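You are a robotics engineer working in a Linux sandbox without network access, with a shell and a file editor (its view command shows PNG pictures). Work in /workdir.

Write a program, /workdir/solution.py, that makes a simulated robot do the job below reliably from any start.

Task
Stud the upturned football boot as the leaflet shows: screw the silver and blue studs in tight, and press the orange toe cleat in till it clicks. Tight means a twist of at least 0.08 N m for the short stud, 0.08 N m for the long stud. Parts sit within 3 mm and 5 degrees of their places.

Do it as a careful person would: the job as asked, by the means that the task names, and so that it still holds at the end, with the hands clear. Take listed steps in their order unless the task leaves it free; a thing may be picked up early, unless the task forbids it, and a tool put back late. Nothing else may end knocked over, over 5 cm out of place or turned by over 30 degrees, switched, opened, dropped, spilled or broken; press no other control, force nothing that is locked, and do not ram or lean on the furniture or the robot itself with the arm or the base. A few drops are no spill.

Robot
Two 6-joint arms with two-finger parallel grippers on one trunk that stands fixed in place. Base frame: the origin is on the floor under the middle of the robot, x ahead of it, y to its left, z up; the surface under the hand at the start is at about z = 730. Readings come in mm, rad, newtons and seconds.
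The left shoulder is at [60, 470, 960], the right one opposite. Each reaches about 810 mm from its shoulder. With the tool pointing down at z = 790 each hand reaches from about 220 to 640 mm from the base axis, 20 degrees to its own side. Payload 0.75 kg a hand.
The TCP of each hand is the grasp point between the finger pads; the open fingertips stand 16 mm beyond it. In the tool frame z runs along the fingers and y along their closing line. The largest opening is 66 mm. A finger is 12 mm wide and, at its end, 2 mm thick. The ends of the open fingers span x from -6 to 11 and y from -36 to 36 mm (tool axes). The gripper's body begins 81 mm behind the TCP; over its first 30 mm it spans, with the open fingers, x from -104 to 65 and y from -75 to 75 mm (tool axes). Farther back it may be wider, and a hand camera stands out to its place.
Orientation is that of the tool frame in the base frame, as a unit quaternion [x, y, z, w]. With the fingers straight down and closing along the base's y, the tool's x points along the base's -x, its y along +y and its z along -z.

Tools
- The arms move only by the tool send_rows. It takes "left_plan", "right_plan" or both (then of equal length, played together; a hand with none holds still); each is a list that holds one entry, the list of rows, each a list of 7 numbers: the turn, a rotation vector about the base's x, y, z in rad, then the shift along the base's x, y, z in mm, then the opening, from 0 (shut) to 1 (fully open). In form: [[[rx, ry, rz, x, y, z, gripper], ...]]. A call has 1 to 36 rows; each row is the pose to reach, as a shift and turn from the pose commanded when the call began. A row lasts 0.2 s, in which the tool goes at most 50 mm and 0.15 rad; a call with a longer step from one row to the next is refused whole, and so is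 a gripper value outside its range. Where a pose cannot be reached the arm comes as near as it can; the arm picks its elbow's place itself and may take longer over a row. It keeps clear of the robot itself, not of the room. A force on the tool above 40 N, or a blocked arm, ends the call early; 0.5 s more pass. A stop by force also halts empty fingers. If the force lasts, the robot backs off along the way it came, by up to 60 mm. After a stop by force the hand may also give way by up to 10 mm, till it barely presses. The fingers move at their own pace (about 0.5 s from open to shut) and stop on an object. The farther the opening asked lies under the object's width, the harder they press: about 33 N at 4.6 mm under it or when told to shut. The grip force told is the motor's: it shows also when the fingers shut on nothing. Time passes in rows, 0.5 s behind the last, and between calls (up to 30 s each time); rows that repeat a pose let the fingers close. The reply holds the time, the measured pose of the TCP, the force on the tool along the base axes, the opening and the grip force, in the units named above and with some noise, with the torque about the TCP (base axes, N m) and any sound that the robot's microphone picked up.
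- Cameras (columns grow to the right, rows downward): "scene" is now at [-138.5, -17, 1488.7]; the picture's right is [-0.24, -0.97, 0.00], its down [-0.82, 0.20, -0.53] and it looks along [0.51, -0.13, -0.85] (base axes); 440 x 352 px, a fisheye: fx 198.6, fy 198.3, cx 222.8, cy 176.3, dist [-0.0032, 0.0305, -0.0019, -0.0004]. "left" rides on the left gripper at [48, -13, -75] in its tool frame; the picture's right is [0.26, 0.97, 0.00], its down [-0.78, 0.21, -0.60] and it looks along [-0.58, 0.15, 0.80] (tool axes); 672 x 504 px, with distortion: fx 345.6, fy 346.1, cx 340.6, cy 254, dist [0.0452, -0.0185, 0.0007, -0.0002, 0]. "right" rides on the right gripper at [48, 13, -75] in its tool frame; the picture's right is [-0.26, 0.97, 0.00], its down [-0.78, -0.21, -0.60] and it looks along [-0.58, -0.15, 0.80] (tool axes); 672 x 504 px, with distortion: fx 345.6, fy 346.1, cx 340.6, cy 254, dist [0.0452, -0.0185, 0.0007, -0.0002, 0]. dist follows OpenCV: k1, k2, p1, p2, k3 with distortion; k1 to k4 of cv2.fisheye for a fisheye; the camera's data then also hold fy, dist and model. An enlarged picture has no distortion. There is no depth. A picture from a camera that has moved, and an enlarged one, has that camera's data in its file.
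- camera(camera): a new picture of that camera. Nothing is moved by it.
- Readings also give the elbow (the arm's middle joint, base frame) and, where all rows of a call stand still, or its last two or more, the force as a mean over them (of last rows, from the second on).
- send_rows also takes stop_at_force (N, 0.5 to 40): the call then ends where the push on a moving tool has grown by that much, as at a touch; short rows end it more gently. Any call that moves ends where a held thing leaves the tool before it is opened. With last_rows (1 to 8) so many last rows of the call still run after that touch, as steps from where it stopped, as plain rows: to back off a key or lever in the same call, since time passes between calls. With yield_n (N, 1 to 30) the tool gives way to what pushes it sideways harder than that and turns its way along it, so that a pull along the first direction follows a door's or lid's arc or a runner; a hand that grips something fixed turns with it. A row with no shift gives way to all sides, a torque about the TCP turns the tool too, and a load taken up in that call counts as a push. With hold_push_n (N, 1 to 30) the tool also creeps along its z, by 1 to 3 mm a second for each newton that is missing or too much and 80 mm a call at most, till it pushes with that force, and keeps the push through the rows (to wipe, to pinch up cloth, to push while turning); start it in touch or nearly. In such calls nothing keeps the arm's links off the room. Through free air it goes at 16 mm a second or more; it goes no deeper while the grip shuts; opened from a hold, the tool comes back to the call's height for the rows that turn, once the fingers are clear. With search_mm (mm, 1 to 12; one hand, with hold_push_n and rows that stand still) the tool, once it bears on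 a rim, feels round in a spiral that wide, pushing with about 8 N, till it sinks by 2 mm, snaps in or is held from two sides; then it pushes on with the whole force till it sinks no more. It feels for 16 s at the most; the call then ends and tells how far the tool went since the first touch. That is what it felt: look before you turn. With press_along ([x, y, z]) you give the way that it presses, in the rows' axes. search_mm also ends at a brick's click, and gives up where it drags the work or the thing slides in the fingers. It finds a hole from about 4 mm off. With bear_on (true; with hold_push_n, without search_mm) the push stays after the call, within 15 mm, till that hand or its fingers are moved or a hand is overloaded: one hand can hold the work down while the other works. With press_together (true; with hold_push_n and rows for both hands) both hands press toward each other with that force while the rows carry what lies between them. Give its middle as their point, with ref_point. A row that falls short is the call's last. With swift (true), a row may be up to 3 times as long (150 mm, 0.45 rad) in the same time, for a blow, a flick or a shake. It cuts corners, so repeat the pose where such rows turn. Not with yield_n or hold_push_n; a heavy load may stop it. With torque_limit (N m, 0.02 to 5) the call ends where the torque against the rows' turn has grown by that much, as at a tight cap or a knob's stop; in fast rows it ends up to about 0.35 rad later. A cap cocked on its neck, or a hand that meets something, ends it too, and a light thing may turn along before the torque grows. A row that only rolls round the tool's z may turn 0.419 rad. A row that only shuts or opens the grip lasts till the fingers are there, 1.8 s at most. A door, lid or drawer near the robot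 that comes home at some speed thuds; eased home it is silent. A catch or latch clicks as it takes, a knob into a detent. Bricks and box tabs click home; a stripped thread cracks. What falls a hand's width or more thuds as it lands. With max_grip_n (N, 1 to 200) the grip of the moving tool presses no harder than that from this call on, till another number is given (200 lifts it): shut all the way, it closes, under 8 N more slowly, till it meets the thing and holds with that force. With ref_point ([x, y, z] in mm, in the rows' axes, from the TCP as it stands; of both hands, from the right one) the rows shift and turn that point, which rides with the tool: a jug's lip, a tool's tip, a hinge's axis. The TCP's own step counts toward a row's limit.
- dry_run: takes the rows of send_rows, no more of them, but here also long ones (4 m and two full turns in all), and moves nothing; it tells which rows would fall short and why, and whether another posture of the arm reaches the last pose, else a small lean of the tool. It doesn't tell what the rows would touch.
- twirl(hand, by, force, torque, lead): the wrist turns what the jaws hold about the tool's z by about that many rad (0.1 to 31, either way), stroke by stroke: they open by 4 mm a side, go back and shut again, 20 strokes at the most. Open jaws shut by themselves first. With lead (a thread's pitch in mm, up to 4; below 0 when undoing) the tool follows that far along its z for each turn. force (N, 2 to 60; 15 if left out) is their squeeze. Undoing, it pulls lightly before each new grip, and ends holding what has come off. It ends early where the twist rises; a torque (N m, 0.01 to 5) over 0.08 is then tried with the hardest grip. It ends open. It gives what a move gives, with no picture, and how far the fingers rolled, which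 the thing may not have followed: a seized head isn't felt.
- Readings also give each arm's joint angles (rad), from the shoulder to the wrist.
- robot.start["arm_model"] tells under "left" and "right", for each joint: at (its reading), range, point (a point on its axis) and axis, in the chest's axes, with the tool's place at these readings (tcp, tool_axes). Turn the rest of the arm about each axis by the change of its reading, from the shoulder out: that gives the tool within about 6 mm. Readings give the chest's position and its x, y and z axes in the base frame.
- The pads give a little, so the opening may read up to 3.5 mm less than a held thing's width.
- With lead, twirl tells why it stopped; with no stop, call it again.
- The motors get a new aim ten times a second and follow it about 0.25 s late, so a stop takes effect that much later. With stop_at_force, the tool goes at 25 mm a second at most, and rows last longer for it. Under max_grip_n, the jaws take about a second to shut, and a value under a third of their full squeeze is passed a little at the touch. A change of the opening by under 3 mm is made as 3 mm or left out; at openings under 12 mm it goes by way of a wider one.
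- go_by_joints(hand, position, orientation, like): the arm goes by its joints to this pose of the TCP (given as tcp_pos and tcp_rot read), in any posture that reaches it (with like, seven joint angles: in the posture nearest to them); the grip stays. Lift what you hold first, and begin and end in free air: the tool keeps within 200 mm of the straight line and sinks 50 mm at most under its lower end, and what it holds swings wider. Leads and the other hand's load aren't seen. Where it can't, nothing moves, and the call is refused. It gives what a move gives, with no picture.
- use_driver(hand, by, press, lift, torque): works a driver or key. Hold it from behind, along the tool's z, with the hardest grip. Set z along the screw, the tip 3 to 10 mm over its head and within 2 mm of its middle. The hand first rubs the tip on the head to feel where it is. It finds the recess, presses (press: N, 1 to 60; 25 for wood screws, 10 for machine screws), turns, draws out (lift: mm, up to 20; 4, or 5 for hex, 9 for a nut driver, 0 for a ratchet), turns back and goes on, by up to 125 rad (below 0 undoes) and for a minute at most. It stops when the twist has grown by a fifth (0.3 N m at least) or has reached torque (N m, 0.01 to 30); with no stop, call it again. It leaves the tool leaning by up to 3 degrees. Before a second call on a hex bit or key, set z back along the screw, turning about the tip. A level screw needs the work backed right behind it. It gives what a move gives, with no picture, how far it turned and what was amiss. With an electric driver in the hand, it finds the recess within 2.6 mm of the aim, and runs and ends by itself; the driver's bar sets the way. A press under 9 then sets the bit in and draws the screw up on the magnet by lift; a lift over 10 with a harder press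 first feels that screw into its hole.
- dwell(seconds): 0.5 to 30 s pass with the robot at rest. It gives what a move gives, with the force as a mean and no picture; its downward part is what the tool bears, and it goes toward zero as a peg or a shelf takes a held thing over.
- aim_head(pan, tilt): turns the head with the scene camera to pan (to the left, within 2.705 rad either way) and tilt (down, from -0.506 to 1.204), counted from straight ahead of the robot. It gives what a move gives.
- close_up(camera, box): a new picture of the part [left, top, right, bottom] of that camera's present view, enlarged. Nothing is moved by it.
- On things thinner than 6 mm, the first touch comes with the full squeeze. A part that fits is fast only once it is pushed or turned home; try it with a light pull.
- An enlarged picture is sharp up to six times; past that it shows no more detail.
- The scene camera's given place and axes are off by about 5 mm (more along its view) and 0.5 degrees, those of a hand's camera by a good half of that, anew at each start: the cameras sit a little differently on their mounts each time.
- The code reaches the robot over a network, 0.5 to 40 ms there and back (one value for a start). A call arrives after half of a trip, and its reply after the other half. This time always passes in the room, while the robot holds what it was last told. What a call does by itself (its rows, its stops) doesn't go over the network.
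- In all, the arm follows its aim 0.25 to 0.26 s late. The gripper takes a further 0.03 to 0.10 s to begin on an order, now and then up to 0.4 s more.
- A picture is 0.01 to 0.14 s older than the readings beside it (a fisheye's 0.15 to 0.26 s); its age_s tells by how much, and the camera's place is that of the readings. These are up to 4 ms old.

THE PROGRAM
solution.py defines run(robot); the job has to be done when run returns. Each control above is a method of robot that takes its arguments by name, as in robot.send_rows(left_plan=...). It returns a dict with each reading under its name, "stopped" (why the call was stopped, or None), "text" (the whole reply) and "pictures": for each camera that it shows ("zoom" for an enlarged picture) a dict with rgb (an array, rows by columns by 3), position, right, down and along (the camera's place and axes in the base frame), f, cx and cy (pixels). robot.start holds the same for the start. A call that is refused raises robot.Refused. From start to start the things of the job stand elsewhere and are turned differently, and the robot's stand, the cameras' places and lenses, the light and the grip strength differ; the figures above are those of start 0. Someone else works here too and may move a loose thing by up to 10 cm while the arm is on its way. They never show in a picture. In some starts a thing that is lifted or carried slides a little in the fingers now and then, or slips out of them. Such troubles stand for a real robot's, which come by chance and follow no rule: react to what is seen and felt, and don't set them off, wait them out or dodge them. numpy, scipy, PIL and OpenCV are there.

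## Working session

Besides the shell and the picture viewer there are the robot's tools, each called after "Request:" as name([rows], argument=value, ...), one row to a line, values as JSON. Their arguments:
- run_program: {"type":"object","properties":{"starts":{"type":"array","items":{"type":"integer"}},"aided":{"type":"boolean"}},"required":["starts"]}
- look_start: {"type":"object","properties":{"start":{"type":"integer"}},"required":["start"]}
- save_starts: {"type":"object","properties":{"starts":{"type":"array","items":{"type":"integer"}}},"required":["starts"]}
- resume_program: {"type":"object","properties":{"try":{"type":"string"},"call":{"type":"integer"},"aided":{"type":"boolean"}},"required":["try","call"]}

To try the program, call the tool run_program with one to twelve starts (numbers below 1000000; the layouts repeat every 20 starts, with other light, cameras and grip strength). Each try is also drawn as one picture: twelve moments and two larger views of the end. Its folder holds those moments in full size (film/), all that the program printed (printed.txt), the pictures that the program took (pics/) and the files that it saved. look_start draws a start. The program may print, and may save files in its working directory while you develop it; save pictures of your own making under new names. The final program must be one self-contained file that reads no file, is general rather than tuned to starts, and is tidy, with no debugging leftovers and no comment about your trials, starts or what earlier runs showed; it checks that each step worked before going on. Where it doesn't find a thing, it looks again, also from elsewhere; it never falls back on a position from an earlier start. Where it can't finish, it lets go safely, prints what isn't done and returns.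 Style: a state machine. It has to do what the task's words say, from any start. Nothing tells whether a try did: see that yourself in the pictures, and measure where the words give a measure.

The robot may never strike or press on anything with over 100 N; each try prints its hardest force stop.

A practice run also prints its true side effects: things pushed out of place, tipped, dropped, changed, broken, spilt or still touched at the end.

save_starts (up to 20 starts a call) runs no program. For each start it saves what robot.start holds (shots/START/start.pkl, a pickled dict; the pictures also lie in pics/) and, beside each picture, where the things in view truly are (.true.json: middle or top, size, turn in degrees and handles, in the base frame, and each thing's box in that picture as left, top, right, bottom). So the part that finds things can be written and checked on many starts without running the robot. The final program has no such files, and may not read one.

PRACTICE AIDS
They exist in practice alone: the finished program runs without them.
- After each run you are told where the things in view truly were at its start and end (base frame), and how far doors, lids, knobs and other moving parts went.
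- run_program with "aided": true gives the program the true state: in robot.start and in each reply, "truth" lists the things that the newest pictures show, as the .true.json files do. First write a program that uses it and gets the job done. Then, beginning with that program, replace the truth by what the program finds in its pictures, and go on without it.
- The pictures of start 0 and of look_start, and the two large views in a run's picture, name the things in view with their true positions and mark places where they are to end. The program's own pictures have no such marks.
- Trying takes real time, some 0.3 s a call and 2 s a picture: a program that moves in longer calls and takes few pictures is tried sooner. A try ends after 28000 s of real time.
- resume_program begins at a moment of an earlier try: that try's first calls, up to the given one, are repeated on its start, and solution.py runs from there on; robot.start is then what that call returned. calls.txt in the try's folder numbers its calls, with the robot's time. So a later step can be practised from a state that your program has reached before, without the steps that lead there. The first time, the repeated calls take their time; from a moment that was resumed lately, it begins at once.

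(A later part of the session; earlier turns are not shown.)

```bash
cd /workdir; cat src/d_job.py; cat dev/hooks.py dev/noscrew.py
```

```text
# ---------------------------------------------------------------- the job

# Looks at the boot for calibration: azimuth from the arm's own, tilt, roll and the camera's distance.
CALIBRATION = [(0, 25, 0, 220), (0, 35, -20, 220), (-30, 35, -40, 230), (-45, 35, -40, 190), (-40, 35, 30, 230),
               (0, 20, 20, 190), (30, 35, 40, 230), (45, 25, 40, 250), (45, 35, 0, 190)]
# Points on the outside of the gripper's body and camera, in the tool frame.
BODY = np.array([(x, y, z) for x in (-104, -60, -20, 20, 65) for y in (-75, -25, 25, 75) for z in (-81, -120)], float)
STEEPEST = 52  # with more tilt the camera comes down on the rack
GRIP_HEIGHT = 2.2  # of the fingertips over a part's shoulder
LOOSE = 28.0  # an opening that clears the hexagon's corners and the boss
ENTRY = 5.4  # the gap under a part that has just met its socket
PITCH = 1.0
STROKE = 60.0
ATTEMPTS = 6


def hover(point, R):
    """A place from which the hand comes down on the point, clear of studs in the sole."""
    return point + 55 * UP - 45 * np.cross(R[:, 1], UP)


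def comfort(hand, stops):
    """How far the arm keeps from its limits and singular postures at the (point, R) stops."""
    least = math.inf
    for point, R in stops:
        q = hand.solve(point, R)
        if q is None:
            return -math.inf
        least = min(least, 1.5 - q[1], q[2] - 0.25, 3.2 - abs(q[3]), q[4], 3.2 - abs(q[5]))
    return least


def measure(view, kind, pose, radius, yaws=(0,), spread=(4, 4, 4, 0.06, 0.06, 0.2), cover=None):
    """The part's pose near the expected one, or None if the picture does not show it there."""
    score, pose = seek_part(view, kind, pose[0], [pose[1] @ spin(yaw) for yaw in yaws], radius, cover)
    share, pose = fit_part(view, kind, pose, spread, cover)
    return pose if score > 0.2 and share > 0.45 else None


def any_yaw(kind):
    return np.arange(-30, 30, 7.5) if kind in STUDS else (0,)


class Job:
    """The state machine: each state does one step, checks it and returns the next state."""

    def __init__(self, robot):
        self.robot = robot
        self.hands = [Hand(robot, "left"), Hand(robot, "right")]
        self.hand = self.hands[0]  # the one at work; the other is parked
        self.sockets = None
        self.todo = list(range(len(SOLE)))
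        self.standing = set()  # sockets that may have a part in them which is not fast yet
        self.part = None  # pose of the part to be picked
        self.source = None  # the socket that it waits in, if any
        self.target = None  # the socket that it is carried to
        self.grasp = self.approach = None  # tool orientations for taking it and for setting it in
        self.held = None  # its pose in the tool frame
        self.failures = 0

    @property
    def kind(self):
        return TAKES[self.todo[0]]

    def run(self):
        state = self.find_boot
        while state:
            try:
                state = state()
            except (Trouble, self.robot.Refused) as trouble:
                print(f"{state.__name__}: {trouble}")
                self.failures += 1
                state = self.recover if self.failures < ATTEMPTS else self.give_up

    # ---- states

    def find_boot(self):
        for hand in self.hands:
            hand.park()
        for view in self.boot_views():
            self.sockets = find_sockets(view)
            if self.sockets is not None:
                return self.calibrate
        raise Trouble("the boot is not to be seen")

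    def calibrate(self):
        middle = self.sockets.mean(0)
        for hand in self.hands:
            self.use(hand)
            for azimuth, tilt, roll, distance in CALIBRATION:
                R = leaning(hand.toward(middle) + hand.side * azimuth, tilt) @ spin(hand.side * roll)
                eye = middle - distance * R @ hand.mount[1] @ unit(np.array([0, -0.25, 1]))
                if hand.solve(eye, R, hand.mount[0]) is not None:
                    hand.travel(eye, R, hand.mount[0], FULL_OPENING)
                    hand.sight_boot(self.sockets)
            if (hand.misfit < 5).sum() < 5:
                raise Trouble(f"the {hand.name} hand has too few good pictures of the boot")
        return self.choose

    def choose(self):
        if not self.todo:
            return self.finish
        if self.todo[0] in self.standing:
            return self.screw if self.kind in STUDS else self.press
        return self.take_over if self.standing else self.find_part

    def find_part(self):
        self.source = None
        for hand, point in self.viewpoints():
            self.use(hand)
            hand.travel(point, leaning(0, 0), opening=FULL_OPENING)
            view = hand.look()
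            blobs = [blob for blob in find_blobs(view, self.kind) if self.in_play(blob, view)]
            for blob in sorted(blobs[:6], key=lambda blob: blob[0]):
                self.part = self.recognise(blob)
                if self.part and self.plan_grasp():
                    return self.pick
        raise Trouble(f"no {NAMES[self.kind]} found that can be picked up")

    def take_over(self):
        """Hands a stud that waits in a nearer socket over to the arm that reaches its own."""
        self.source = next(iter(self.standing))
        self.part = self.inspect(self.source, self.stance(self.todo[0])[0])
        if not self.plan_grasp():
            raise Trouble("the waiting stud cannot be taken on")
        return self.pick

    def pick(self):
        hand, R = self.hand, self.grasp
        hand.travel(self.way_in(self.part[0], R), R, opening=LOOSE + 4)
        for height, radius in ((32, 10), (13, 5)):
            hand.move(self.part[0] + height * UP, R)
            self.part = self.see_part(self.part, radius, any_yaw(self.kind))
        grip = self.part[0] + GRIP_HEIGHT * UP
        hand.settle(grip + 8 * UP, R, across=2, height=4)
        hand.move(grip + UP, R, step=5)
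        hand.settle(grip, R, height=1)
        self.shut()
        self.held = (self.part[0] - hand.p) @ hand.R, hand.R.T @ self.part[1]
        self.standing.discard(self.source)
        hand.move(hand.point() + 25 * UP, hand.R, step=5)
        self.see_held(5)
        hand.move(self.way_in(self.part[0], R), R)
        return self.insert

    def insert(self):
        hand, top = self.hand, self.sockets[self.target]
        hand.travel(hover(top, self.approach), self.approach)
        self.see_held(5)
        hand.move(top + 24 * UP, self.upright(), self.held[0], step=15)
        for height, across in ((14, 2.0), (9, 0.9), (7.5, 0.6)):
            hand.settle(top + height * UP, self.upright(), self.held[0], across, across + 0.5)
            view, pose = self.see_held(4)
            boss = measure(view, "boss", (top, np.eye(3)), 3, spread=(1, 1, 0.5, 0.01, 0.01, 0.01),
                           cover=outline(view, self.kind, pose))
            top = boss[0] if boss else top
        hand.settle(top + 7.5 * UP, self.upright(), self.held[0], 0.7, 1.2)
        hand.follow([hand.joints(top + (ENTRY - 5) * UP, self.upright(), self.held[0])], rate=0)
        _, pose = self.see_held(4)
        self.check_in_socket(pose, top)
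        self.standing.add(self.target)
        self.let_go()
        self.check_in_socket(self.see_part(pose, 3), top)
        self.withdraw()
        return self.choose

    def screw(self):
        socket = self.todo[0]
        hand, tilt = self.stance(socket)
        pose = self.inspect(socket, hand)
        top, last = self.sockets[socket], hand.toward(self.sockets[socket]) - STROKE / 2
        for _ in range(20):
            gap = pose[0][2] - top[2]
            first = last + 45 + wrap(bearing(pose[1][:, 0]) - last - 45, STROKE)
            grip = pose[0] + GRIP_HEIGHT * UP
            hand.move(grip + UP, leaning(first, tilt), step=6)
            if gap > 0.9:
                strokes = min(10, math.ceil((gap - 0.8) / PITCH * 360 / STROKE))
                pose = self.run_down(pose, first, last, tilt, strokes)
                continue
            pose, tight = self.tighten(pose, first, last, tilt)
            if tight:
                return self.tick_off
        raise Trouble("the stud does not come tight")

    def press(self):
        return self.tick_off

    def tick_off(self):
        self.standing.discard(self.todo.pop(0))
        self.failures = 0
        self.withdraw()
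        return self.choose

    def recover(self):
        hand = self.hand
        if self.held and not self.gripping():
            self.held = None
        if not self.held:
            self.let_go()
        self.withdraw()
        if self.sockets is None:
            return self.find_boot
        if self.held:
            return self.insert
        return self.choose

    def give_up(self):
        print("Not done:", ", ".join(NAMES[TAKES[socket]] for socket in self.todo))
        return None

    def finish(self):
        self.hand.park()
        print("The boot is studded.")
        return None

    # ---- looking

    def scene(self, pan=0.0):
        self.robot.aim_head(pan=pan, tilt=0.75)
        return View(self.robot.close_up(camera="scene", box=[140, 112, 300, 240])["pictures"]["zoom"])

    def boot_views(self):
        for pan in (0.0, 0.3, -0.3):
            yield self.scene(pan)
        for hand in self.hands:
            self.use(hand)
            hand.travel(np.array([380.0, 100.0 * hand.side, 1010.0]), leaning(-20 * hand.side, 10))
            yield hand.look()

    def viewpoints(self):
        """Hands and places to look from: over what the head sees, then all over the bench."""
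        self.hand.park()
        view = self.scene()
        spots = [blob for blob in find_blobs(view, self.kind) if self.in_play(blob, view)][:4]
        spots += [np.array([x, y, 0.0]) for y in (280, -280, 100, -100) for x in (560, 400)]
        for spot in spots:
            hand = self.hands[0 if spot[1] > 0 else 1]
            for back in (0.2, 0.3, 0.4):
                point = spot + back * (hand.chain.points[1] - spot) * [1, 0.3, 0]
                point[2] = self.sockets[0, 2] + 70
                if comfort(hand, [(point, leaning(0, 0))]) > 0.3:
                    yield hand, point
                    break

    def in_play(self, blob, view):
        """Whether a blob is within an arm's reach and not a piece of the boot."""
        reach = min(np.linalg.norm(blob - hand.chain.points[1]) for hand in self.hands)
        sight = blob + np.outer(np.linspace(0, 1, 60), view.eye - blob)
        return reach < 740 and self.boot_distance(sight[sight[:, 2] > TABLE + 55]) > 0

    def boot_distance(self, points):
        """Least distance of the points from a box round the boot and its studs."""
        heel = self.sockets[4:6].mean(0)
        along = unit(self.sockets[:2].mean(0) - heel)
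        local = (points - heel) @ np.column_stack([along, np.cross(UP, along), UP])
        return np.linalg.norm(local - np.clip(local, [-42, -50, -200], [245, 50, 20]), axis=1).min()

    def recognise(self, blob):
        """The pose of the part that a blob is, or None."""
        view = self.hand.look(blob, 5)
        sight = blob - view.eye
        tries = [seek_part(view, self.kind, view.eye + sight * (z - view.eye[2]) / sight[2] - 8 * UP,
                           [spin(yaw) for yaw in any_yaw(self.kind)], 10) for z in TABLE + np.array([14, 28, 42])]
        score, pose = max(tries, key=lambda t: t[0])
        share, pose = fit_part(view, self.kind, pose, (10, 10, 10, 0.1, 0.1, 0.2))
        return pose if score > 0.3 and share > 0.55 else None

    def see_part(self, pose, radius, yaws=(0,)):
        view = self.hand.look(pose[0] + 4 * UP)
        pose = measure(view, self.kind, pose, radius, yaws)
        if not pose:
            raise Trouble(f"the {NAMES[self.kind]} is not where it was")
        return pose

    def see_held(self, radius):
        """Measures anew how the part sits in the fingers."""
        hand = self.hand
        expected = hand.point(self.held[0]), hand.R @ self.held[1]
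        view = hand.look(expected[0] - 2 * UP)
        pose = measure(view, self.kind, expected, radius) if self.gripping() else None
        if not pose:
            raise Trouble(f"the {NAMES[self.kind]} is not in the fingers as it was")
        self.held = (pose[0] - hand.p) @ hand.R, hand.R.T @ pose[1]
        return view, pose

    def inspect(self, socket, hand):
        """Brings the hand over a socket and measures the part in it."""
        self.use(hand)
        top = self.sockets[socket]
        R = leaning(hand.toward(top), self.stance(socket, [hand])[1])
        hand.travel(hover(top, R), R, opening=LOOSE)
        hand.move(top + 28 * UP, R)
        pose = measure(hand.look(top + 6 * UP), self.kind, (top + 3 * UP, np.eye(3)), 5, any_yaw(self.kind))
        if not pose:
            self.standing.discard(socket)
            raise Trouble("the socket is empty")
        self.check_in_socket(pose, top)
        return pose

    def check_in_socket(self, pose, top):
        offset = pose[0] - top
        if math.hypot(*offset[:2]) > 1.5 or offset[2] > ENTRY + 1.2 or slant(pose[1]) > 4:
            raise Trouble(f"the {NAMES[self.kind]} does not sit in its socket")

    def gripping(self):
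        return self.hand.opening < 1 and FLATS - 3 < self.hand.width < 2 * HEX_RADIUS

    # ---- planning

    def stance(self, socket, hands=None):
        """The hand and the tilt that make a whole stroke round the socket most easily."""
        top = self.sockets[socket]

        def ease(choice):
            hand, tilt = choice
            return comfort(hand, [(top + 6 * UP, leaning(hand.toward(top) + a, tilt)) for a in (-35, 0, 35)])

        return max(((hand, tilt) for hand in hands or self.hands for tilt in range(28, STEEPEST, 3)), key=ease)

    def way_in(self, point, R):
        above = hover(point, R)
        above[2] = self.sockets[0, 2] + 60
        return above

    def plan_grasp(self):
        """Chooses how to take the part and where to: its own socket, or else one to wait in."""
        hand, (point, turn) = self.hand, self.part
        step = STROKE if self.kind in STUDS else 20
        first = hand.toward(point) + wrap(bearing(turn[:, 0]) - hand.toward(point), step)
        azimuths = [first + a for a in np.arange(-60, 61, step)]

        def taking(R):
            clear = self.source is not None or self.boot_distance(point + (BODY - TIP) @ R.T) > 5
            stops = [(point, R), (point + 30 * UP, R), (self.way_in(point, R), R)]
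            return comfort(hand, stops) if clear else -math.inf

        for socket in (s for s in self.todo if TAKES[s] == self.kind and s not in self.standing):
            top, options = self.sockets[socket], []
            for tilt in range(28, STEEPEST + 1, 3):
                take = max(((taking(leaning(a, tilt)), a) for a in azimuths))
                turns = [leaning(hand.toward(top) + a, tilt) for a in (0, -15, 15)]
                give = max((comfort(hand, [(top + 6 * UP, R), (top + 26 * UP, R), (hover(top, R), R)]), i)
                           for i, R in enumerate(turns))
                options.append((min(take[0], give[0]), leaning(take[1], tilt), turns[give[1]]))
            ease, self.grasp, self.approach = max(options, key=lambda option: option[0])
            if ease > 0.15:
                self.target = socket
                return True
        return False

    def upright(self):
        """The orientation near the planned one in which the held part stands upright."""
        axis = self.approach @ self.held[1][:, 2]
        return rot(unit(np.cross(axis, UP)) * math.acos(min(1.0, axis[2]))) @ self.approach

    # ---- handling

    def use(self, hand):
        if hand is not self.hand:
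            self.hand.park()
            self.hand = hand

    def shut(self):
        self.hand.fingers(0.0)
        if not self.gripping():
            raise Trouble(f"the fingers shut to {self.hand.width} mm, not on the {NAMES[self.kind]}")

    def let_go(self):
        hand = self.hand
        rest = hand.neutral(hand.q)
        hand.send([(rest, hand.opening), (rest, max(hand.opening, LOOSE))])
        self.held = None

    def withdraw(self):
        hand = self.hand
        if hand.point()[2] < self.sockets[0, 2] + 45:
            hand.move(hand.point() + 22 * UP, hand.R, step=11)
            hand.move(self.way_in(hand.point(), hand.R), hand.R)

    def arc(self, point, first, last, tilt, lift=0.0):
        """Joint path on which the fingertips stay at the point while the hand swings round it."""
        shares = np.linspace(0, 1, math.ceil(abs(last - first) / 7.6) + 1)[1:]
        return [self.hand.joints(point + lift * math.sin(math.pi * s) * UP, leaning(first + (last - first) * s, tilt))
                for s in shares]

    def run_down(self, pose, first, last, tilt, strokes):
        """Screws the stud in by so many strokes of gripping, swinging, opening and swinging back."""
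        hand, grip = self.hand, pose[0] + GRIP_HEIGHT * UP
        for _ in range(strokes):
            hand.settle(grip, leaning(first, tilt), across=1.8, height=1.6)
            turn = self.arc(hand.point(), first, last, tilt)
            grip = grip - UP * PITCH * (first - last) / 360
            first = last + STROKE
            back = self.arc(grip, last, first, tilt, 2.0)
            rest = hand.neutral(turn[-1])
            hand.send([(aim, 0.0) for aim in [hand.aim, *hand.plan(turn, hand.q, hand.aim), rest]]
                      + [(aim, LOOSE) for aim in [rest, *hand.plan(back, turn[-1], rest)]])
            hand.learn(back[-1], 0.4)
        return self.see_part((grip - GRIP_HEIGHT * UP, spin(first)), 3, any_yaw(self.kind))

    def tighten(self, pose, first, last, tilt):
        """One stroke in short steps. A stud that stays behind and spreads the fingers is tight."""
        hand = self.hand
        hand.settle(pose[0] + GRIP_HEIGHT * UP, leaning(first, tilt), across=1.5, height=1.0)
        self.shut()
        point, width = hand.point(), hand.width
        stops = np.linspace(first, last, math.ceil((first - last) / 21) + 1)
        for start, end in zip(stops, stops[1:]):
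            hand.follow(self.arc(point, start, end, tilt), rate=0)
            if hand.width > width + 0.5:
                break
        spread, azimuth = hand.width > width + 0.5, bearing(np.cross(hand.R[:, 1], UP))
        self.let_go()
        pose = self.see_part((pose[0], spin(end)), 3, any_yaw(self.kind))
        return pose, spread and abs(wrap(bearing(pose[1][:, 0]) - azimuth, STROKE)) > 3


def run(robot):
    Job(robot).run()

# ================= dev hooks
import pickle
np.set_printoptions(precision=2, suppress=True, linewidth=200)
LOG = []
_look = Hand.look
def look(self, point=None, zoom=3):
    v = _look(self, point, zoom); keep(v, self.name, self); return v
def keep(v, name, hand=None):
    v.tag = 'v%03d' % len(LOG); cv2.imwrite(v.tag + '.jpg', v.rgb[:, :, ::-1], [cv2.IMWRITE_JPEG_QUALITY, 97])
    LOG.append(dict(tag=v.tag, hand=name, eye=v.eye, R=v.R, f=v.f, centre=v.centre, dist=v.dist, p=hand and hand.p, Rt=hand and hand.R, t=hand and hand.reply['t'], w=hand and hand.width))
    pickle.dump(LOG, open('log.pkl', 'wb'))
Hand.look = look
def truth(r, *names):
    return [(t['name'], t['centre'], t['yaw'], t['tilt']) for t in r.get('truth', []) if any(n in t['name'] for n in names or ('stud', 'cleat'))]
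OUT = open('trace.txt', 'w')
def say(*a): print(*a, file=OUT, flush=True)
def desc(pose): return pose and '%s yaw %.1f lean %s' % (pose[0].round(2), bearing(pose[1][:, 0]), np.degrees(pose[1][:2, 2]).round(1))
JOB = []
if 'Job' in globals():
    def traced(name):
        f = getattr(Job, name)
        def g(self):
            JOB[:] = [self]; say('== %s todo %s %s t%.0f' % (name, self.todo[:1], self.hand.name, max(h.reply['t'] for h in self.hands))); return f(self)
        g.__name__ = name; setattr(Job, name, g)
    STATES = 'find_boot calibrate find_part take_over pick insert screw press recover give_up finish put_down'.split()
    _scene = Job.scene
    def scene(self, pan=0.0):
        v = _scene(self, pan); keep(v, 'scene'); return v
    Job.scene = scene
    _seek, _fit = seek_part, fit_part
    SC = [0]
    def seek_part(*a, **k):
        r = _seek(*a, **k); SC.append(r[0]); return r
    def fit_part(view, kind, pose, spread, cover=None):
        share, pose = _fit(view, kind, pose, spread, cover); J = JOB[0]; h = J.hand
        near = min(J.sockets, key=lambda s: np.linalg.norm(s - pose[0]))
        say('   ', view.tag, kind, 'score %.2f share %.2f' % (max(SC), share), desc(pose), '| K-S', (h.point() - pose[0]).round(1), 'S-B', (pose[0] - near).round(2) if np.linalg.norm(pose[0] - near) < 30 else '', 'w', h.width); SC[:] = [0]
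        LOG[-1].setdefault('fits', []).append((kind, pose)); return share, pose
    _plan = Job.plan_grasp
    def plan_grasp(self):
        r = _plan(self); f = lambda R: 'az %.0f tilt %.0f' % (bearing(np.cross(R[:, 1], UP)), math.degrees(math.acos(-R[2, 2])))
        say('    plan', r, self.target, *((f(self.grasp), f(self.approach)) if r else ())); return r
    Job.plan_grasp = plan_grasp
    _settle = Hand.settle
    def settle(self, point, R, local=TIP, across=1.2, height=1.2):
        n = len(DATA); e0 = self.point(local) - point
        try: _settle(self, point, R, local, across, height)
        finally: say('      settle', e0.round(1), len(DATA) - n, (self.point(local) - point).round(1), (self.lag[:, 1:3]*1e3).round(0).ravel())
    Hand.settle = settle
    DATA = []; _read = Hand.read
    def read(self, reply):
        new = reply is not getattr(self, 'reply', None); _read(self, reply)
        if not new: return
        notes = [l for l in reply.get('text', '').split('\n') if not l.startswith(('t:', 'left_', 'right_', 'chest', 'head', 'left joints allow', 'right joints allow', 'stops so far'))]
        if notes and hasattr(self, 'aim'): say('    !! t%.1f' % reply['t'], notes, 'K', self.point().round(0), 'w', self.width, 'f', reply[self.name + '_ft_force'])
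    Hand.read = read
    _send = Hand.send
    def send(self, steps, **k):
        try: _send(self, steps, **k)
        finally: DATA.append(dict(hand=self.name, t=self.reply['t'], q=self.q, aim=self.aim, f=self.reply[self.name + '_ft_force'], m=self.reply[self.name + '_moment'], w=self.width, K=self.point(), ff=self.reply[self.name + '_finger_force']))
    Hand.send = send
    def run(robot):
        for n in STATES:
            if hasattr(Job, n): traced(n)
        try: Job(robot).run()
        finally:
            pickle.dump(DATA, open('data.pkl', 'wb')); pickle.dump(LOG, open('log.pkl', 'wb')); pickle.dump({k: v for k, v in robot.start.items() if k != 'pictures'}, open('start.pkl', 'wb'))
            for h in JOB[0].hands: say(h.name, np.degrees(h.errors[:6]).round(1), h.errors[6:9].round(1), h.errors[12:].round(1), h.misfit.round(1))
def screw(self): return self.tick_off
Job.screw = screw
```

```bash
cd /workdir; cat runs/014_start0/trace.txt | cut -c1-200 | sed -n 60,260p; ls runs; cat runs/014_start0/printed.txt
```

```text
      settle [ 0.8 -0.3  0.5] 1 [-0.3  0.2 -1.1] [45. 13.  3. -3.]
    v045 short score 0.49 share 0.61 [535.17 -51.53 856.07] yaw 28.6 lean [-0.3 -0.6] | K-S [ 0.2 -0.5  2.1] S-B [0.74 0.14 4.82] w 14.8
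    v046 short score 0.60 share 0.80 [534.48 -51.26 856.42] yaw 26.4 lean [-0.  -0.1] | K-S [ 0.1  0.2 -0.5] S-B [0.05 0.41 5.17] w 27.8
== screw todo [1] left t141
== find_part todo [2] left t141
    v049 short score 0.68 share 0.86 [588.61 255.72 744.69] yaw 0.1 lean [-0.1  0.1] | K-S [-112.1    9.7  175.6] S-B  w 65.8
    plan True 2 az -60 tilt 46 az -26 tilt 46
== pick todo [2] left t146
    v050 short score 0.69 share 0.81 [589.4  256.14 744.27] yaw 0.3 lean [-0.2 -0. ] | K-S [-1.9 -0.3 28.2] S-B  w 31.8
    v051 short score 0.67 share 0.84 [589.31 256.48 743.49] yaw 0.2 lean [-0. -0.] | K-S [-0.7  0.3  9.4] S-B  w 31.8
      settle [-0.7  0.3 -0.8] 0 [-0.7  0.3 -0.8] [51. 14.  5. -4.]
      settle [ 0.5  0.3 -0.6] 0 [ 0.5  0.3 -0.6] [51. 14.  7. -4.]
    v052 short score 0.51 share 0.78 [588.43 256.96 766.28] yaw -0.2 lean [-0.3 -1.5] | K-S [ 0.  -0.4  1.1] S-B  w 14.8
== insert todo [2] left t158
    v053 short score 0.44 share 0.78 [552.47  20.55 903.67] yaw 33.6 lean [ 0.8 -1.3] | K-S [ 0.5 -0.4  1.3] S-B  w 14.8
      settle [-2.  -0.2  6.7] 1 [-0.1 -0.7  0.3] [51. 13.  9. -3.]
    v054 short score 0.45 share 0.62 [594.81  -0.18 865.37] yaw 36.3 lean [ 0.2 -0.8] | K-S [-0.2 -0.4  1.5] S-B [ 0.52 -0.67 14.13] w 14.8
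    v054 boss score 0.70 share 0.77 [594.71   0.8  851.18] yaw 0.0 lean [ 0.  -0.1] | K-S [-0.1 -1.4 15.7] S-B [ 0.42  0.31 -0.07] w 14.8
      settle [ 0.1 -1.   5.2] 12 [-1.   0.7 -3.5] [54. 13.  4. -2.]
== recover todo [2] left t172
== insert todo [2] left t174
    v055 short score 0.46 share 0.74 [554.05  21.18 901.19] yaw 34.0 lean [-0.4 -1.4] | K-S [-0.3 -0.1  1.5] S-B  w 14.8
      settle [-2.2  2.1  6.7] 2 [1.  0.2 1.8] [50. 14.  7. -2.]
    v056 short score 0.52 share 0.73 [595.29   0.71 866.97] yaw 33.8 lean [0.  0.2] | K-S [-0.3 -0.1  1.5] S-B [ 1.    0.21 15.72] w 14.8
    v056 boss score 0.64 share 0.69 [594.65   0.46 851.21] yaw 0.0 lean [-0.1 -0.1] | K-S [ 0.3  0.1 17.3] S-B [ 0.37 -0.03 -0.03] w 14.8
      settle [0.6 0.2 6.8] 1 [ 0.7 -0.3  0.7] [50. 14.  7. -2.]
    v057 short score 0.49 share 0.72 [595.38   0.16 860.91] yaw 34.1 lean [0.2 0.4] | K-S [-0.3 -0.1  1.5] S-B [ 1.09 -0.33  9.66] w 14.8
    v057 boss score 0.80 share 0.96 [594.42   0.65 851.09] yaw 0.0 lean [ 0.  -0.1] | K-S [ 0.7 -0.6 11.3] S-B [ 0.13  0.16 -0.16] w 14.8
      settle [ 1.  -0.5  2.3] 1 [ 0.2 -0.3 -0.6] [50. 14.  8. -2.]
    v058 short score 0.54 share 0.77 [594.5    0.39 858.01] yaw 34.1 lean [0.6 0.2] | K-S [-0.1 -0.2  1.5] S-B [ 0.21 -0.11  6.77] w 14.8
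    v058 boss score 0.71 share 0.89 [594.25   0.7  851.44] yaw 0.0 lean [ 0.1 -0.2] | K-S [ 0.1 -0.5  8.1] S-B [-0.04  0.2   0.19] w 14.8
      settle [ 0.2 -0.3 -0.9] 0 [ 0.2 -0.3 -0.9] [50. 14.  8. -2.]
    v059 short score 0.55 share 0.74 [594.68   0.65 856.44] yaw 34.0 lean [ 0.1 -0. ] | K-S [-0.  -0.2  1.5] S-B [0.39 0.15 5.19] w 14.8
    v060 short score 0.57 share 0.78 [594.31   0.77 856.6 ] yaw 34.1 lean [ 0.2 -0.1] | K-S [-0.2 -0.4  0.9] S-B [0.03 0.28 5.35] w 27.8
== screw todo [2] left t183
== find_part todo [3] left t183
    v063 short score 0.68 share 0.79 [636.64 255.89 744.87] yaw 0.2 lean [-0.1  0. ] | K-S [-118.9   10.6  176.9] S-B  w 65.8
    plan True 3 az -60 tilt 40 az -29 tilt 40
== pick todo [3] left t189
    v064 short score 0.68 share 0.82 [637.14 256.03 744.04] yaw 0.2 lean [-0.1 -0. ] | K-S [-1.8  0.8 34.1] S-B  w 31.8
    v065 short score 0.66 share 0.82 [637.09 256.7  743.71] yaw 0.2 lean [-0.  -0.1] | K-S [-0.7 -0.6 13.5] S-B  w 31.8
      settle [-0.7 -0.6  3.3] 0 [-0.7 -0.6  3.3] [52. 14.  4. -2.]
      settle [0.5 0.3 0.3] 0 [0.5 0.3 0.3] [52. 14.  5. -2.]
    v066 short score 0.57 share 0.79 [638.71 256.33 769.47] yaw -0.3 lean [-0.1 -0.4] | K-S [-0.  -0.1  1.8] S-B  w 14.8
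== insert todo [3] left t200
    v067 short score 0.55 share 0.76 [496.55  22.16 902.02] yaw 30.3 lean [ 0.6 -0.5] | K-S [ 0.2 -0.2  1.8] S-B  w 14.8
      settle [-1.4 -0.4  8.5] 1 [ 0.3 -0.9  0.6] [49. 14.  7. -3.]
    v068 short score 0.59 share 0.76 [538.58  -0.55 865.88] yaw 30.4 lean [ 0.3 -0.1] | K-S [ 0.2 -0.2  1.8] S-B [ 0.3  -0.89 14.63] w 14.8
    v068 boss score 0.76 share 0.76 [538.64   0.27 851.18] yaw -0.0 lean [-0. -0.] | K-S [ 0.2 -1.  16.5] S-B [ 0.35 -0.07 -0.07] w 14.8
      settle [-0.1 -0.8  5.7] 4 [0.2 0.6 0.4] [49. 14.  7. -3.]
    v069 short score 0.58 share 0.76 [538.85   0.87 860.57] yaw 30.5 lean [ 0.5 -0.5] | K-S [ 0.2 -0.2  1.8] S-B [0.56 0.52 9.32] w 14.8
    v069 boss score 0.79 share 0.78 [538.59   0.28 851.1 ] yaw -0.0 lean [-0.1 -0.1] | K-S [ 0.5  0.4 11.3] S-B [ 0.3  -0.06 -0.14] w 14.8
      settle [0.3 0.6 2. ] 7 [ 0.5 -0.  -0.7] [46. 14.  2. -2.]
    v070 short score 0.55 share 0.77 [538.56   0.58 857.79] yaw 30.1 lean [0.3 0.2] | K-S [ 0.8 -0.5  2. ] S-B [0.27 0.23 6.54] w 14.8
    v070 boss score 0.80 share 0.88 [538.73   0.56 850.9 ] yaw 0.0 lean [ 0.2 -0.2] | K-S [ 0.6 -0.5  8.9] S-B [ 0.44  0.22 -0.34] w 14.8
      settle [-0.2  0.  -0.6] 0 [-0.2  0.  -0.6] [46. 14.  2. -2.]
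    v071 short score 0.55 share 0.74 [538.61   0.57 856.12] yaw 29.7 lean [ 0.2 -0.3] | K-S [ 0.9 -0.6  1.9] S-B [0.32 0.22 4.87] w 14.8
    v072 short score 0.69 share 0.79 [538.32   0.36 856.25] yaw 29.5 lean [ 0.2 -0.2] | K-S [ 0.2 -1.3  1.3] S-B [0.03 0.01 5.01] w 27.8
== screw todo [3] left t218
== find_part todo [4] left t218
    v075 long score 0.77 share 0.89 [ 517.49 -214.64  743.51] yaw 0.1 lean [-0.1 -0.2] | K-S [-95.5 -18.7 180.3] S-B  w 66.0
    plan True 5 az 60 tilt 52 az 51 tilt 52
== pick todo [4] right t223
    v076 long score 0.73 share 0.78 [ 517.59 -214.55  742.99] yaw 0.1 lean [-0.1 -0.1] | K-S [-0.1 -3.9 32.3] S-B  w 32.0
    v077 long score 0.72 share 0.79 [ 517.26 -214.44  743.07] yaw 0.2 lean [ 0.  -0.1] | K-S [ 0.7 -2.1 13.9] S-B  w 32.0
      settle [ 0.7 -2.1  3.7] 3 [ 0.6 -0.3 -0.9] [52. 16.  1. -0.]
      settle [ 1.2 -0.6  2. ] 1 [ 0.6  0.4 -0. ] [52. 16.  1. -0.]
    v078 long score 0.68 share 0.60 [ 518.28 -215.27  768.04] yaw -2.2 lean [0.9 0.2] | K-S [0.7 1.1 1.4] S-B  w 14.8
== insert todo [4] right t238
    v079 long score 0.68 share 0.69 [511.55  82.15 897.53] yaw -9.1 lean [1.3 0. ] | K-S [0.9 0.9 1.5] S-B  w 14.8
      settle [-2.5 -1.9  2.9] 12 [-1.  -0.2 -0.4] [60. 19.  3. -3.]
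    v080 long score 0.68 share 0.67 [543.77 120.18 864.68] yaw -8.6 lean [0.1 0.2] | K-S [ 0.1 -0.1  1.7] S-B [-0.2   0.82 13.44] w 14.8
    v080 boss score 0.59 share 0.74 [544.16 118.85 851.69] yaw -0.0 lean [0.1 0.1] | K-S [-0.3  1.3 14.7] S-B [ 0.19 -0.51  0.44] w 14.8
      settle [-0.4  1.3  4. ] 9 [-0.1  0.8  0.5] [46. 20. -3. -3.]
    v081 long score 0.68 share 0.67 [544.22 119.82 860.96] yaw -9.2 lean [ 0.1 -0.2] | K-S [-0.1 -0.3  1.9] S-B [0.25 0.46 9.72] w 14.8
    v081 boss score 0.56 share 0.81 [543.71 119.36 851.59] yaw -0.0 lean [-0.   0.1] | K-S [ 0.4  0.2 11.3] S-B [-0.25 -0.    0.34] w 14.8
      settle [0.5 0.5 1.9] 12 [ 0.1 -0.4 -2.1] [41. 20. -4. -3.]
    v082 long score 0.61 share 0.66 [543.86 118.96 856.92] yaw -9.3 lean [0.3 0.3] | K-S [-0.2 -0.3  2. ] S-B [-0.11 -0.41  5.68] w 14.8
    v082 boss score 0.56 share 0.83 [543.89 119.05 851.76] yaw -0.0 lean [0.  0.1] | K-S [-0.2 -0.4  7.2] S-B [-0.08 -0.31  0.52] w 14.8
      settle [-0.  -0.1 -2.3] 2 [ 0.  -0.1 -0.9] [43. 20. -4. -3.]
    v083 long score 0.66 share 0.74 [544.46 119.28 856.55] yaw -9.3 lean [0.3 0.4] | K-S [-0.  -0.1  1.9] S-B [ 0.49 -0.08  5.31] w 14.8
    v084 long score 0.59 share 0.82 [544.34 119.26 856.95] yaw -9.2 lean [0.3 0.3] | K-S [-0.6 -0.6 -1.6] S-B [ 0.37 -0.1   5.7 ] w 27.8
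== take_over todo [4] right t275
    v085 long score 0.77 share 0.86 [544.27 119.76 856.67] yaw -9.2 lean [ 0.  -0.1] | K-S [-1.5 -2.2 20.3] S-B [0.3  0.4  5.43] w 27.8
    plan True 4 az -69 tilt 31 az -19 tilt 31
== pick todo [4] left t281
    v086 long score 0.81 share 0.85 [544.53 119.78 856.53] yaw -9.1 lean [ 0.  -0.2] | K-S [-1.7  1.2 30. ] S-B [0.56 0.42 5.29] w 31.8
    v087 long score 0.79 share 0.84 [544.29 119.84 856.32] yaw -9.1 lean [-0.  -0.3] | K-S [ 0.5 -0.3 12. ] S-B [0.33 0.48 5.08] w 31.8
      settle [ 0.5 -0.3  1.8] 0 [ 0.5 -0.3  1.8] [50. 14.  7. -4.]
      settle [ 0.6  0.1 -0.3] 0 [ 0.6  0.1 -0.3] [50. 14.  9. -5.]
    v088 long score 0.69 share 0.75 [545.69 119.89 881.83] yaw -9.9 lean [ 0.2 -0.1] | K-S [-0.1  0.1  0.4] S-B  w 14.8
== insert todo [4] left t289
    v089 long score 0.71 share 0.77 [541.76 133.68 906.73] yaw 40.6 lean [0.4 0.3] | K-S [ 0.  -0.1  0.5] S-B  w 14.8
      settle [-1.2 -0.   8.6] 2 [ 1.  -1.4  2.3] [49. 13.  4. -4.]
    v090 long score 0.73 share 0.77 [586.91 118.07 867.59] yaw 40.5 lean [0.2 0.5] | K-S [ 0.  -0.1  0.5] S-B [ 0.94 -1.41 16.34] w 14.8
    v090 boss score 0.71 share 0.71 [586.21 119.9  851.47] yaw -0.0 lean [ 0.  -0.1] | K-S [ 0.7 -1.9 16.6] S-B [0.24 0.43 0.23] w 14.8
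      settle [ 0.7 -1.8  7.1] 1 [-0.3  0.2  0.7] [49. 13.  2. -4.]
    v091 long score 0.72 share 0.78 [585.95 120.09 861.16] yaw 40.5 lean [ 0.8 -0.1] | K-S [ 0.  -0.1  0.5] S-B [-0.02  0.62  9.92] w 14.8
    v091 boss score 0.72 share 0.79 [585.93 119.99 851.14] yaw 0.0 lean [ 0.2 -0.2] | K-S [ 0.   0.  10.5] S-B [-0.04  0.52 -0.11] w 14.8
      settle [0.  0.1 2.5] 11 [-0.3  0.5  0.6] [53. 13.  6. -4.]
    v092 long score 0.69 share 0.74 [586.17 120.31 859.04] yaw 40.8 lean [-0.  0.] | K-S [-0.5  0.1  0.7] S-B [0.2  0.83 7.79] w 14.8
    v092 boss score 0.70 share 0.78 [586.27 119.67 851.54] yaw 0.0 lean [ 0.3 -0.2] | K-S [-0.6  0.7  8.2] S-B [0.3  0.2  0.29] w 14.8
      settle [-0.1  0.6  0. ] 0 [-0.1  0.6  0. ] [53. 13.  6. -4.]
    v093 long score 0.71 share 0.75 [586.52 119.31 856.65] yaw 40.3 lean [ 0. -0.] | K-S [-0.1 -0.   0.7] S-B [ 0.55 -0.17  5.41] w 14.8
    v094 long score 0.77 share 0.84 [586.39 119.61 856.7 ] yaw 40.4 lean [ 0.2 -0.1] | K-S [ 0.8 -0.2  2.5] S-B [0.43 0.13 5.45] w 27.8
== screw todo [4] left t307
== find_part todo [5] left t307
    v097 long score 0.75 share 0.85 [ 565.34 -214.5   743.44] yaw -0.0 lean [-0.  -0.1] | K-S [-101.2  -16.5  176.2] S-B  w 65.8
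    plan True 5 az 60 tilt 52 az 51 tilt 52
== pick todo [5] right t313
    v098 long score 0.72 share 0.86 [ 565.49 -214.26  742.72] yaw 0.2 lean [ 0. -0.] | K-S [ 0.5  0.9 30.5] S-B  w 31.8
    v099 long score 0.69 share 0.79 [ 565.31 -214.71  742.79] yaw 0.2 lean [ 0.  -0.1] | K-S [ 2.6  0.7 11.6] S-B  w 31.8
      settle [2.6 0.7 1.4] 1 [-0.4  0.7 -2.7] [50. 18.  7. -4.]
      settle [-0.2  0.1  1. ] 0 [-0.2  0.1  1. ] [50. 18.  7. -4.]
    v100 long score 0.66 share 0.69 [ 563.35 -215.88  764.89] yaw 0.1 lean [-0.   0.8] | K-S [-0.2 -0.2  1.4] S-B  w 14.8
== insert todo [5] right t326
    v101 long score 0.68 share 0.68 [513.12  86.46 904.88] yaw -9.1 lean [-0.   1.1] | K-S [-0.1 -0.1  1.5] S-B  w 14.8
      settle [-1.1 -0.3 10.6] 5 [-1.4  0.1 -0.5] [56. 15.  7. -1.]
    v102 long score 0.68 share 0.69 [542.78 119.66 864.67] yaw -8.8 lean [ 0.1 -0.1] | K-S [-0.3 -0.3  1.6] S-B [-1.18  0.3  13.42] w 14.8
    v102 boss score 0.61 share 0.83 [544.07 119.11 851.61] yaw -0.0 lean [0.1 0.1] | K-S [-1.6  0.2 14.7] S-B [ 0.11 -0.26  0.36] w 14.8
      settle [-1.3  0.6  4.1] 11 [ 0.3 -0.   1.2] [55. 17. -3. -1.]
    v103 long score 0.65 share 0.69 [544.72 119.55 861.7 ] yaw -8.9 lean [0. 0.] | K-S [-0.7 -0.8  1.7] S-B [ 0.75  0.18 10.46] w 14.8
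    v103 boss score 0.62 share 0.81 [544.12 118.97 852.21] yaw -0.0 lean [0.1 0.1] | K-S [-0.1 -0.2 11.2] S-B [ 0.15 -0.39  0.96] w 14.8
      settle [0.6 0.6 2. ] 8 [-0.2 -0.1 -1. ] [50. 16.  4. -1.]
    v104 long score 0.65 share 0.69 [543.84 118.7  858.57] yaw -9.3 lean [0.4 0.4] | K-S [-0.6 -0.7  1.8] S-B [-0.13 -0.66  7.32] w 14.8
    v104 boss score 0.56 share 0.79 [544.12 119.03 851.86] yaw -0.0 lean [0.1 0.1] | K-S [-0.9 -1.   8.5] S-B [ 0.15 -0.33  0.61] w 14.8
      settle [-0.3 -0.3 -0.8] 0 [-0.3 -0.3 -0.8] [50. 16.  4. -1.]
    v105 long score 0.62 share 0.69 [544.69 119.61 856.62] yaw -9.3 lean [0.5 0.5] | K-S [-0.4 -0.5  1.7] S-B [0.72 0.25 5.38] w 14.8
    v106 long score 0.65 share 0.86 [544.15 119.09 856.77] yaw -9.2 lean [0.4 0.5] | K-S [ 0.3 -0.2 -0.1] S-B [ 0.18 -0.28  5.53] w 27.8
== screw todo [5] right t354
== find_part todo [6] right t354
    v109 cleat score 0.15 share 0.00 [ 567.11 -204.3   736.03] yaw 0.0 lean [0. 0.] | K-S [-72.5 -26.1 184.5] S-B  w 65.8
    v110 cleat score 0.93 share 0.95 [ 613.62 -214.31  742.78] yaw 0.0 lean [-0.  -0.1] | K-S [-119.   -16.1  177.7] S-B  w 65.8
    plan True 6 az 0 tilt 28 az 37 tilt 28
== pick todo [6] right t360
    v111 cleat score 0.89 share 0.97 [ 613.71 -214.84  742.77] yaw 0.0 lean [ 0. -0.] | K-S [-1.7  0.3 29.2] S-B  w 31.8
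    v112 cleat score 0.89 share 0.92 [ 613.57 -214.61  742.85] yaw -0.0 lean [ 0.  -0.2] | K-S [ 1.7  1.1 14.9] S-B  w 31.8
      settle [1.7 1.1 4.7] 1 [-0.3 -0.7 -2. ] [51. 16.  6. -2.]
      settle [ 0.1 -1.6  0.2] 2 [ 0.  -0.6 -0.8] [52. 16.  8. -2.]
    v113 cleat score 0.70 share 0.82 [ 611.3  -215.01  767.53] yaw -0.5 lean [ 0.4 -0.3] | K-S [ 0.  -0.   1.2] S-B  w 14.4
== insert todo [6] right t372
    v114 cleat score 0.69 share 0.85 [ 524.07 -121.07  904.59] yaw 36.2 lean [0.2 0.1] | K-S [0.  0.  1.1] S-B  w 14.4
      settle [-3.  -0.   9.7] 1 [-0.9  0.   0.4] [53. 17.  0. -1.]
    v115 cleat score 0.67 share 0.83 [560.61 -92.6  865.68] yaw 34.6 lean [-0.1 -0. ] | K-S [0.1 0.  1.1] S-B [-0.93 -0.01 14.43] w 14.4
    v115 boss score 0.72 share 0.72 [561.61 -92.82 851.38] yaw -0.0 lean [0.1 0.1] | K-S [-0.9  0.3 15.4] S-B [ 0.07 -0.23  0.14] w 14.4
      settle [-1.   0.2  5.3] 4 [0.8 0.3 0.8] [52. 17.  7. -1.]
    v116 cleat score 0.61 share 0.83 [562.47 -92.44 861.13] yaw 33.7 lean [-0.2 -0.1] | K-S [0.  0.  1.2] S-B [0.93 0.16 9.88] w 14.4
    v116 boss score 0.71 share 0.81 [561.54 -92.81 851.19] yaw -0.0 lean [0.2 0.2] | K-S [ 0.9  0.4 11.1] S-B [ 0.01 -0.22 -0.06] w 14.4
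      settle [0.9 0.4 2.4] 8 [-0.3  0.3 -0.2] [48. 16.  4. -1.]
    v117 cleat score 0.60 share 0.85 [561.16 -92.57 858.53] yaw 36.7 lean [-0.1  0. ] | K-S [0.1 0.1 1.1] S-B [-0.38  0.02  7.29] w 14.4
    v117 boss score 0.70 share 0.82 [561.35 -92.82 850.77] yaw -0.0 lean [0.3 0.2] | K-S [-0.1  0.3  8.9] S-B [-0.19 -0.23 -0.48] w 14.4
      settle [-0.2  0.3  0.3] 0 [-0.2  0.3  0.3] [48. 16.  4. -1.]
    v118 cleat score 0.62 share 0.79 [561.74 -92.45 853.77] yaw 36.5 lean [ 0.1 -0. ] | K-S [0.2 0.1 1.1] S-B [0.2  0.14 2.52] w 14.4
    v119 cleat score 0.75 share 0.95 [561.52 -92.79 853.01] yaw 35.6 lean [0.2 0.4] | K-S [-0.3 -0.5  1.2] S-B [-0.02 -0.2   1.76] w 27.6
== press todo [6] right t390
== finish todo [] right t390
left [-1.2  0.2 -0.5  3.  -0.3  1.4] [-1.5 -0.2  3.2] [ 3.3  0.6 -6.4] [0.6 2.  1.5 1.1 1.1 1.2 0.9 0.7 1.6]
right [ 1.1  0.3 -0.7 -3.5 -1.1  0.7] [ 1.5  1.8 -2.3] [ 1.6  3.  -8.2] [1.8 0.9 1.1 1.  1.4 1.4 0.7 0.6 1.6]
002_start1
003_start0
004_start0
005_start0
006_start0
007_start0
008_start0
008_start1
008_start2
008_start3
009_start0
010_start0
011_start0
012_start0
013_start0
013_start1
013_start2
013_start3
013_start4
013_start5
014_start0
insert: the left hand does not get to [595. -51. 859.]
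insert: the left hand does not get to [595.   1. 860.]
The boot is studded.
```

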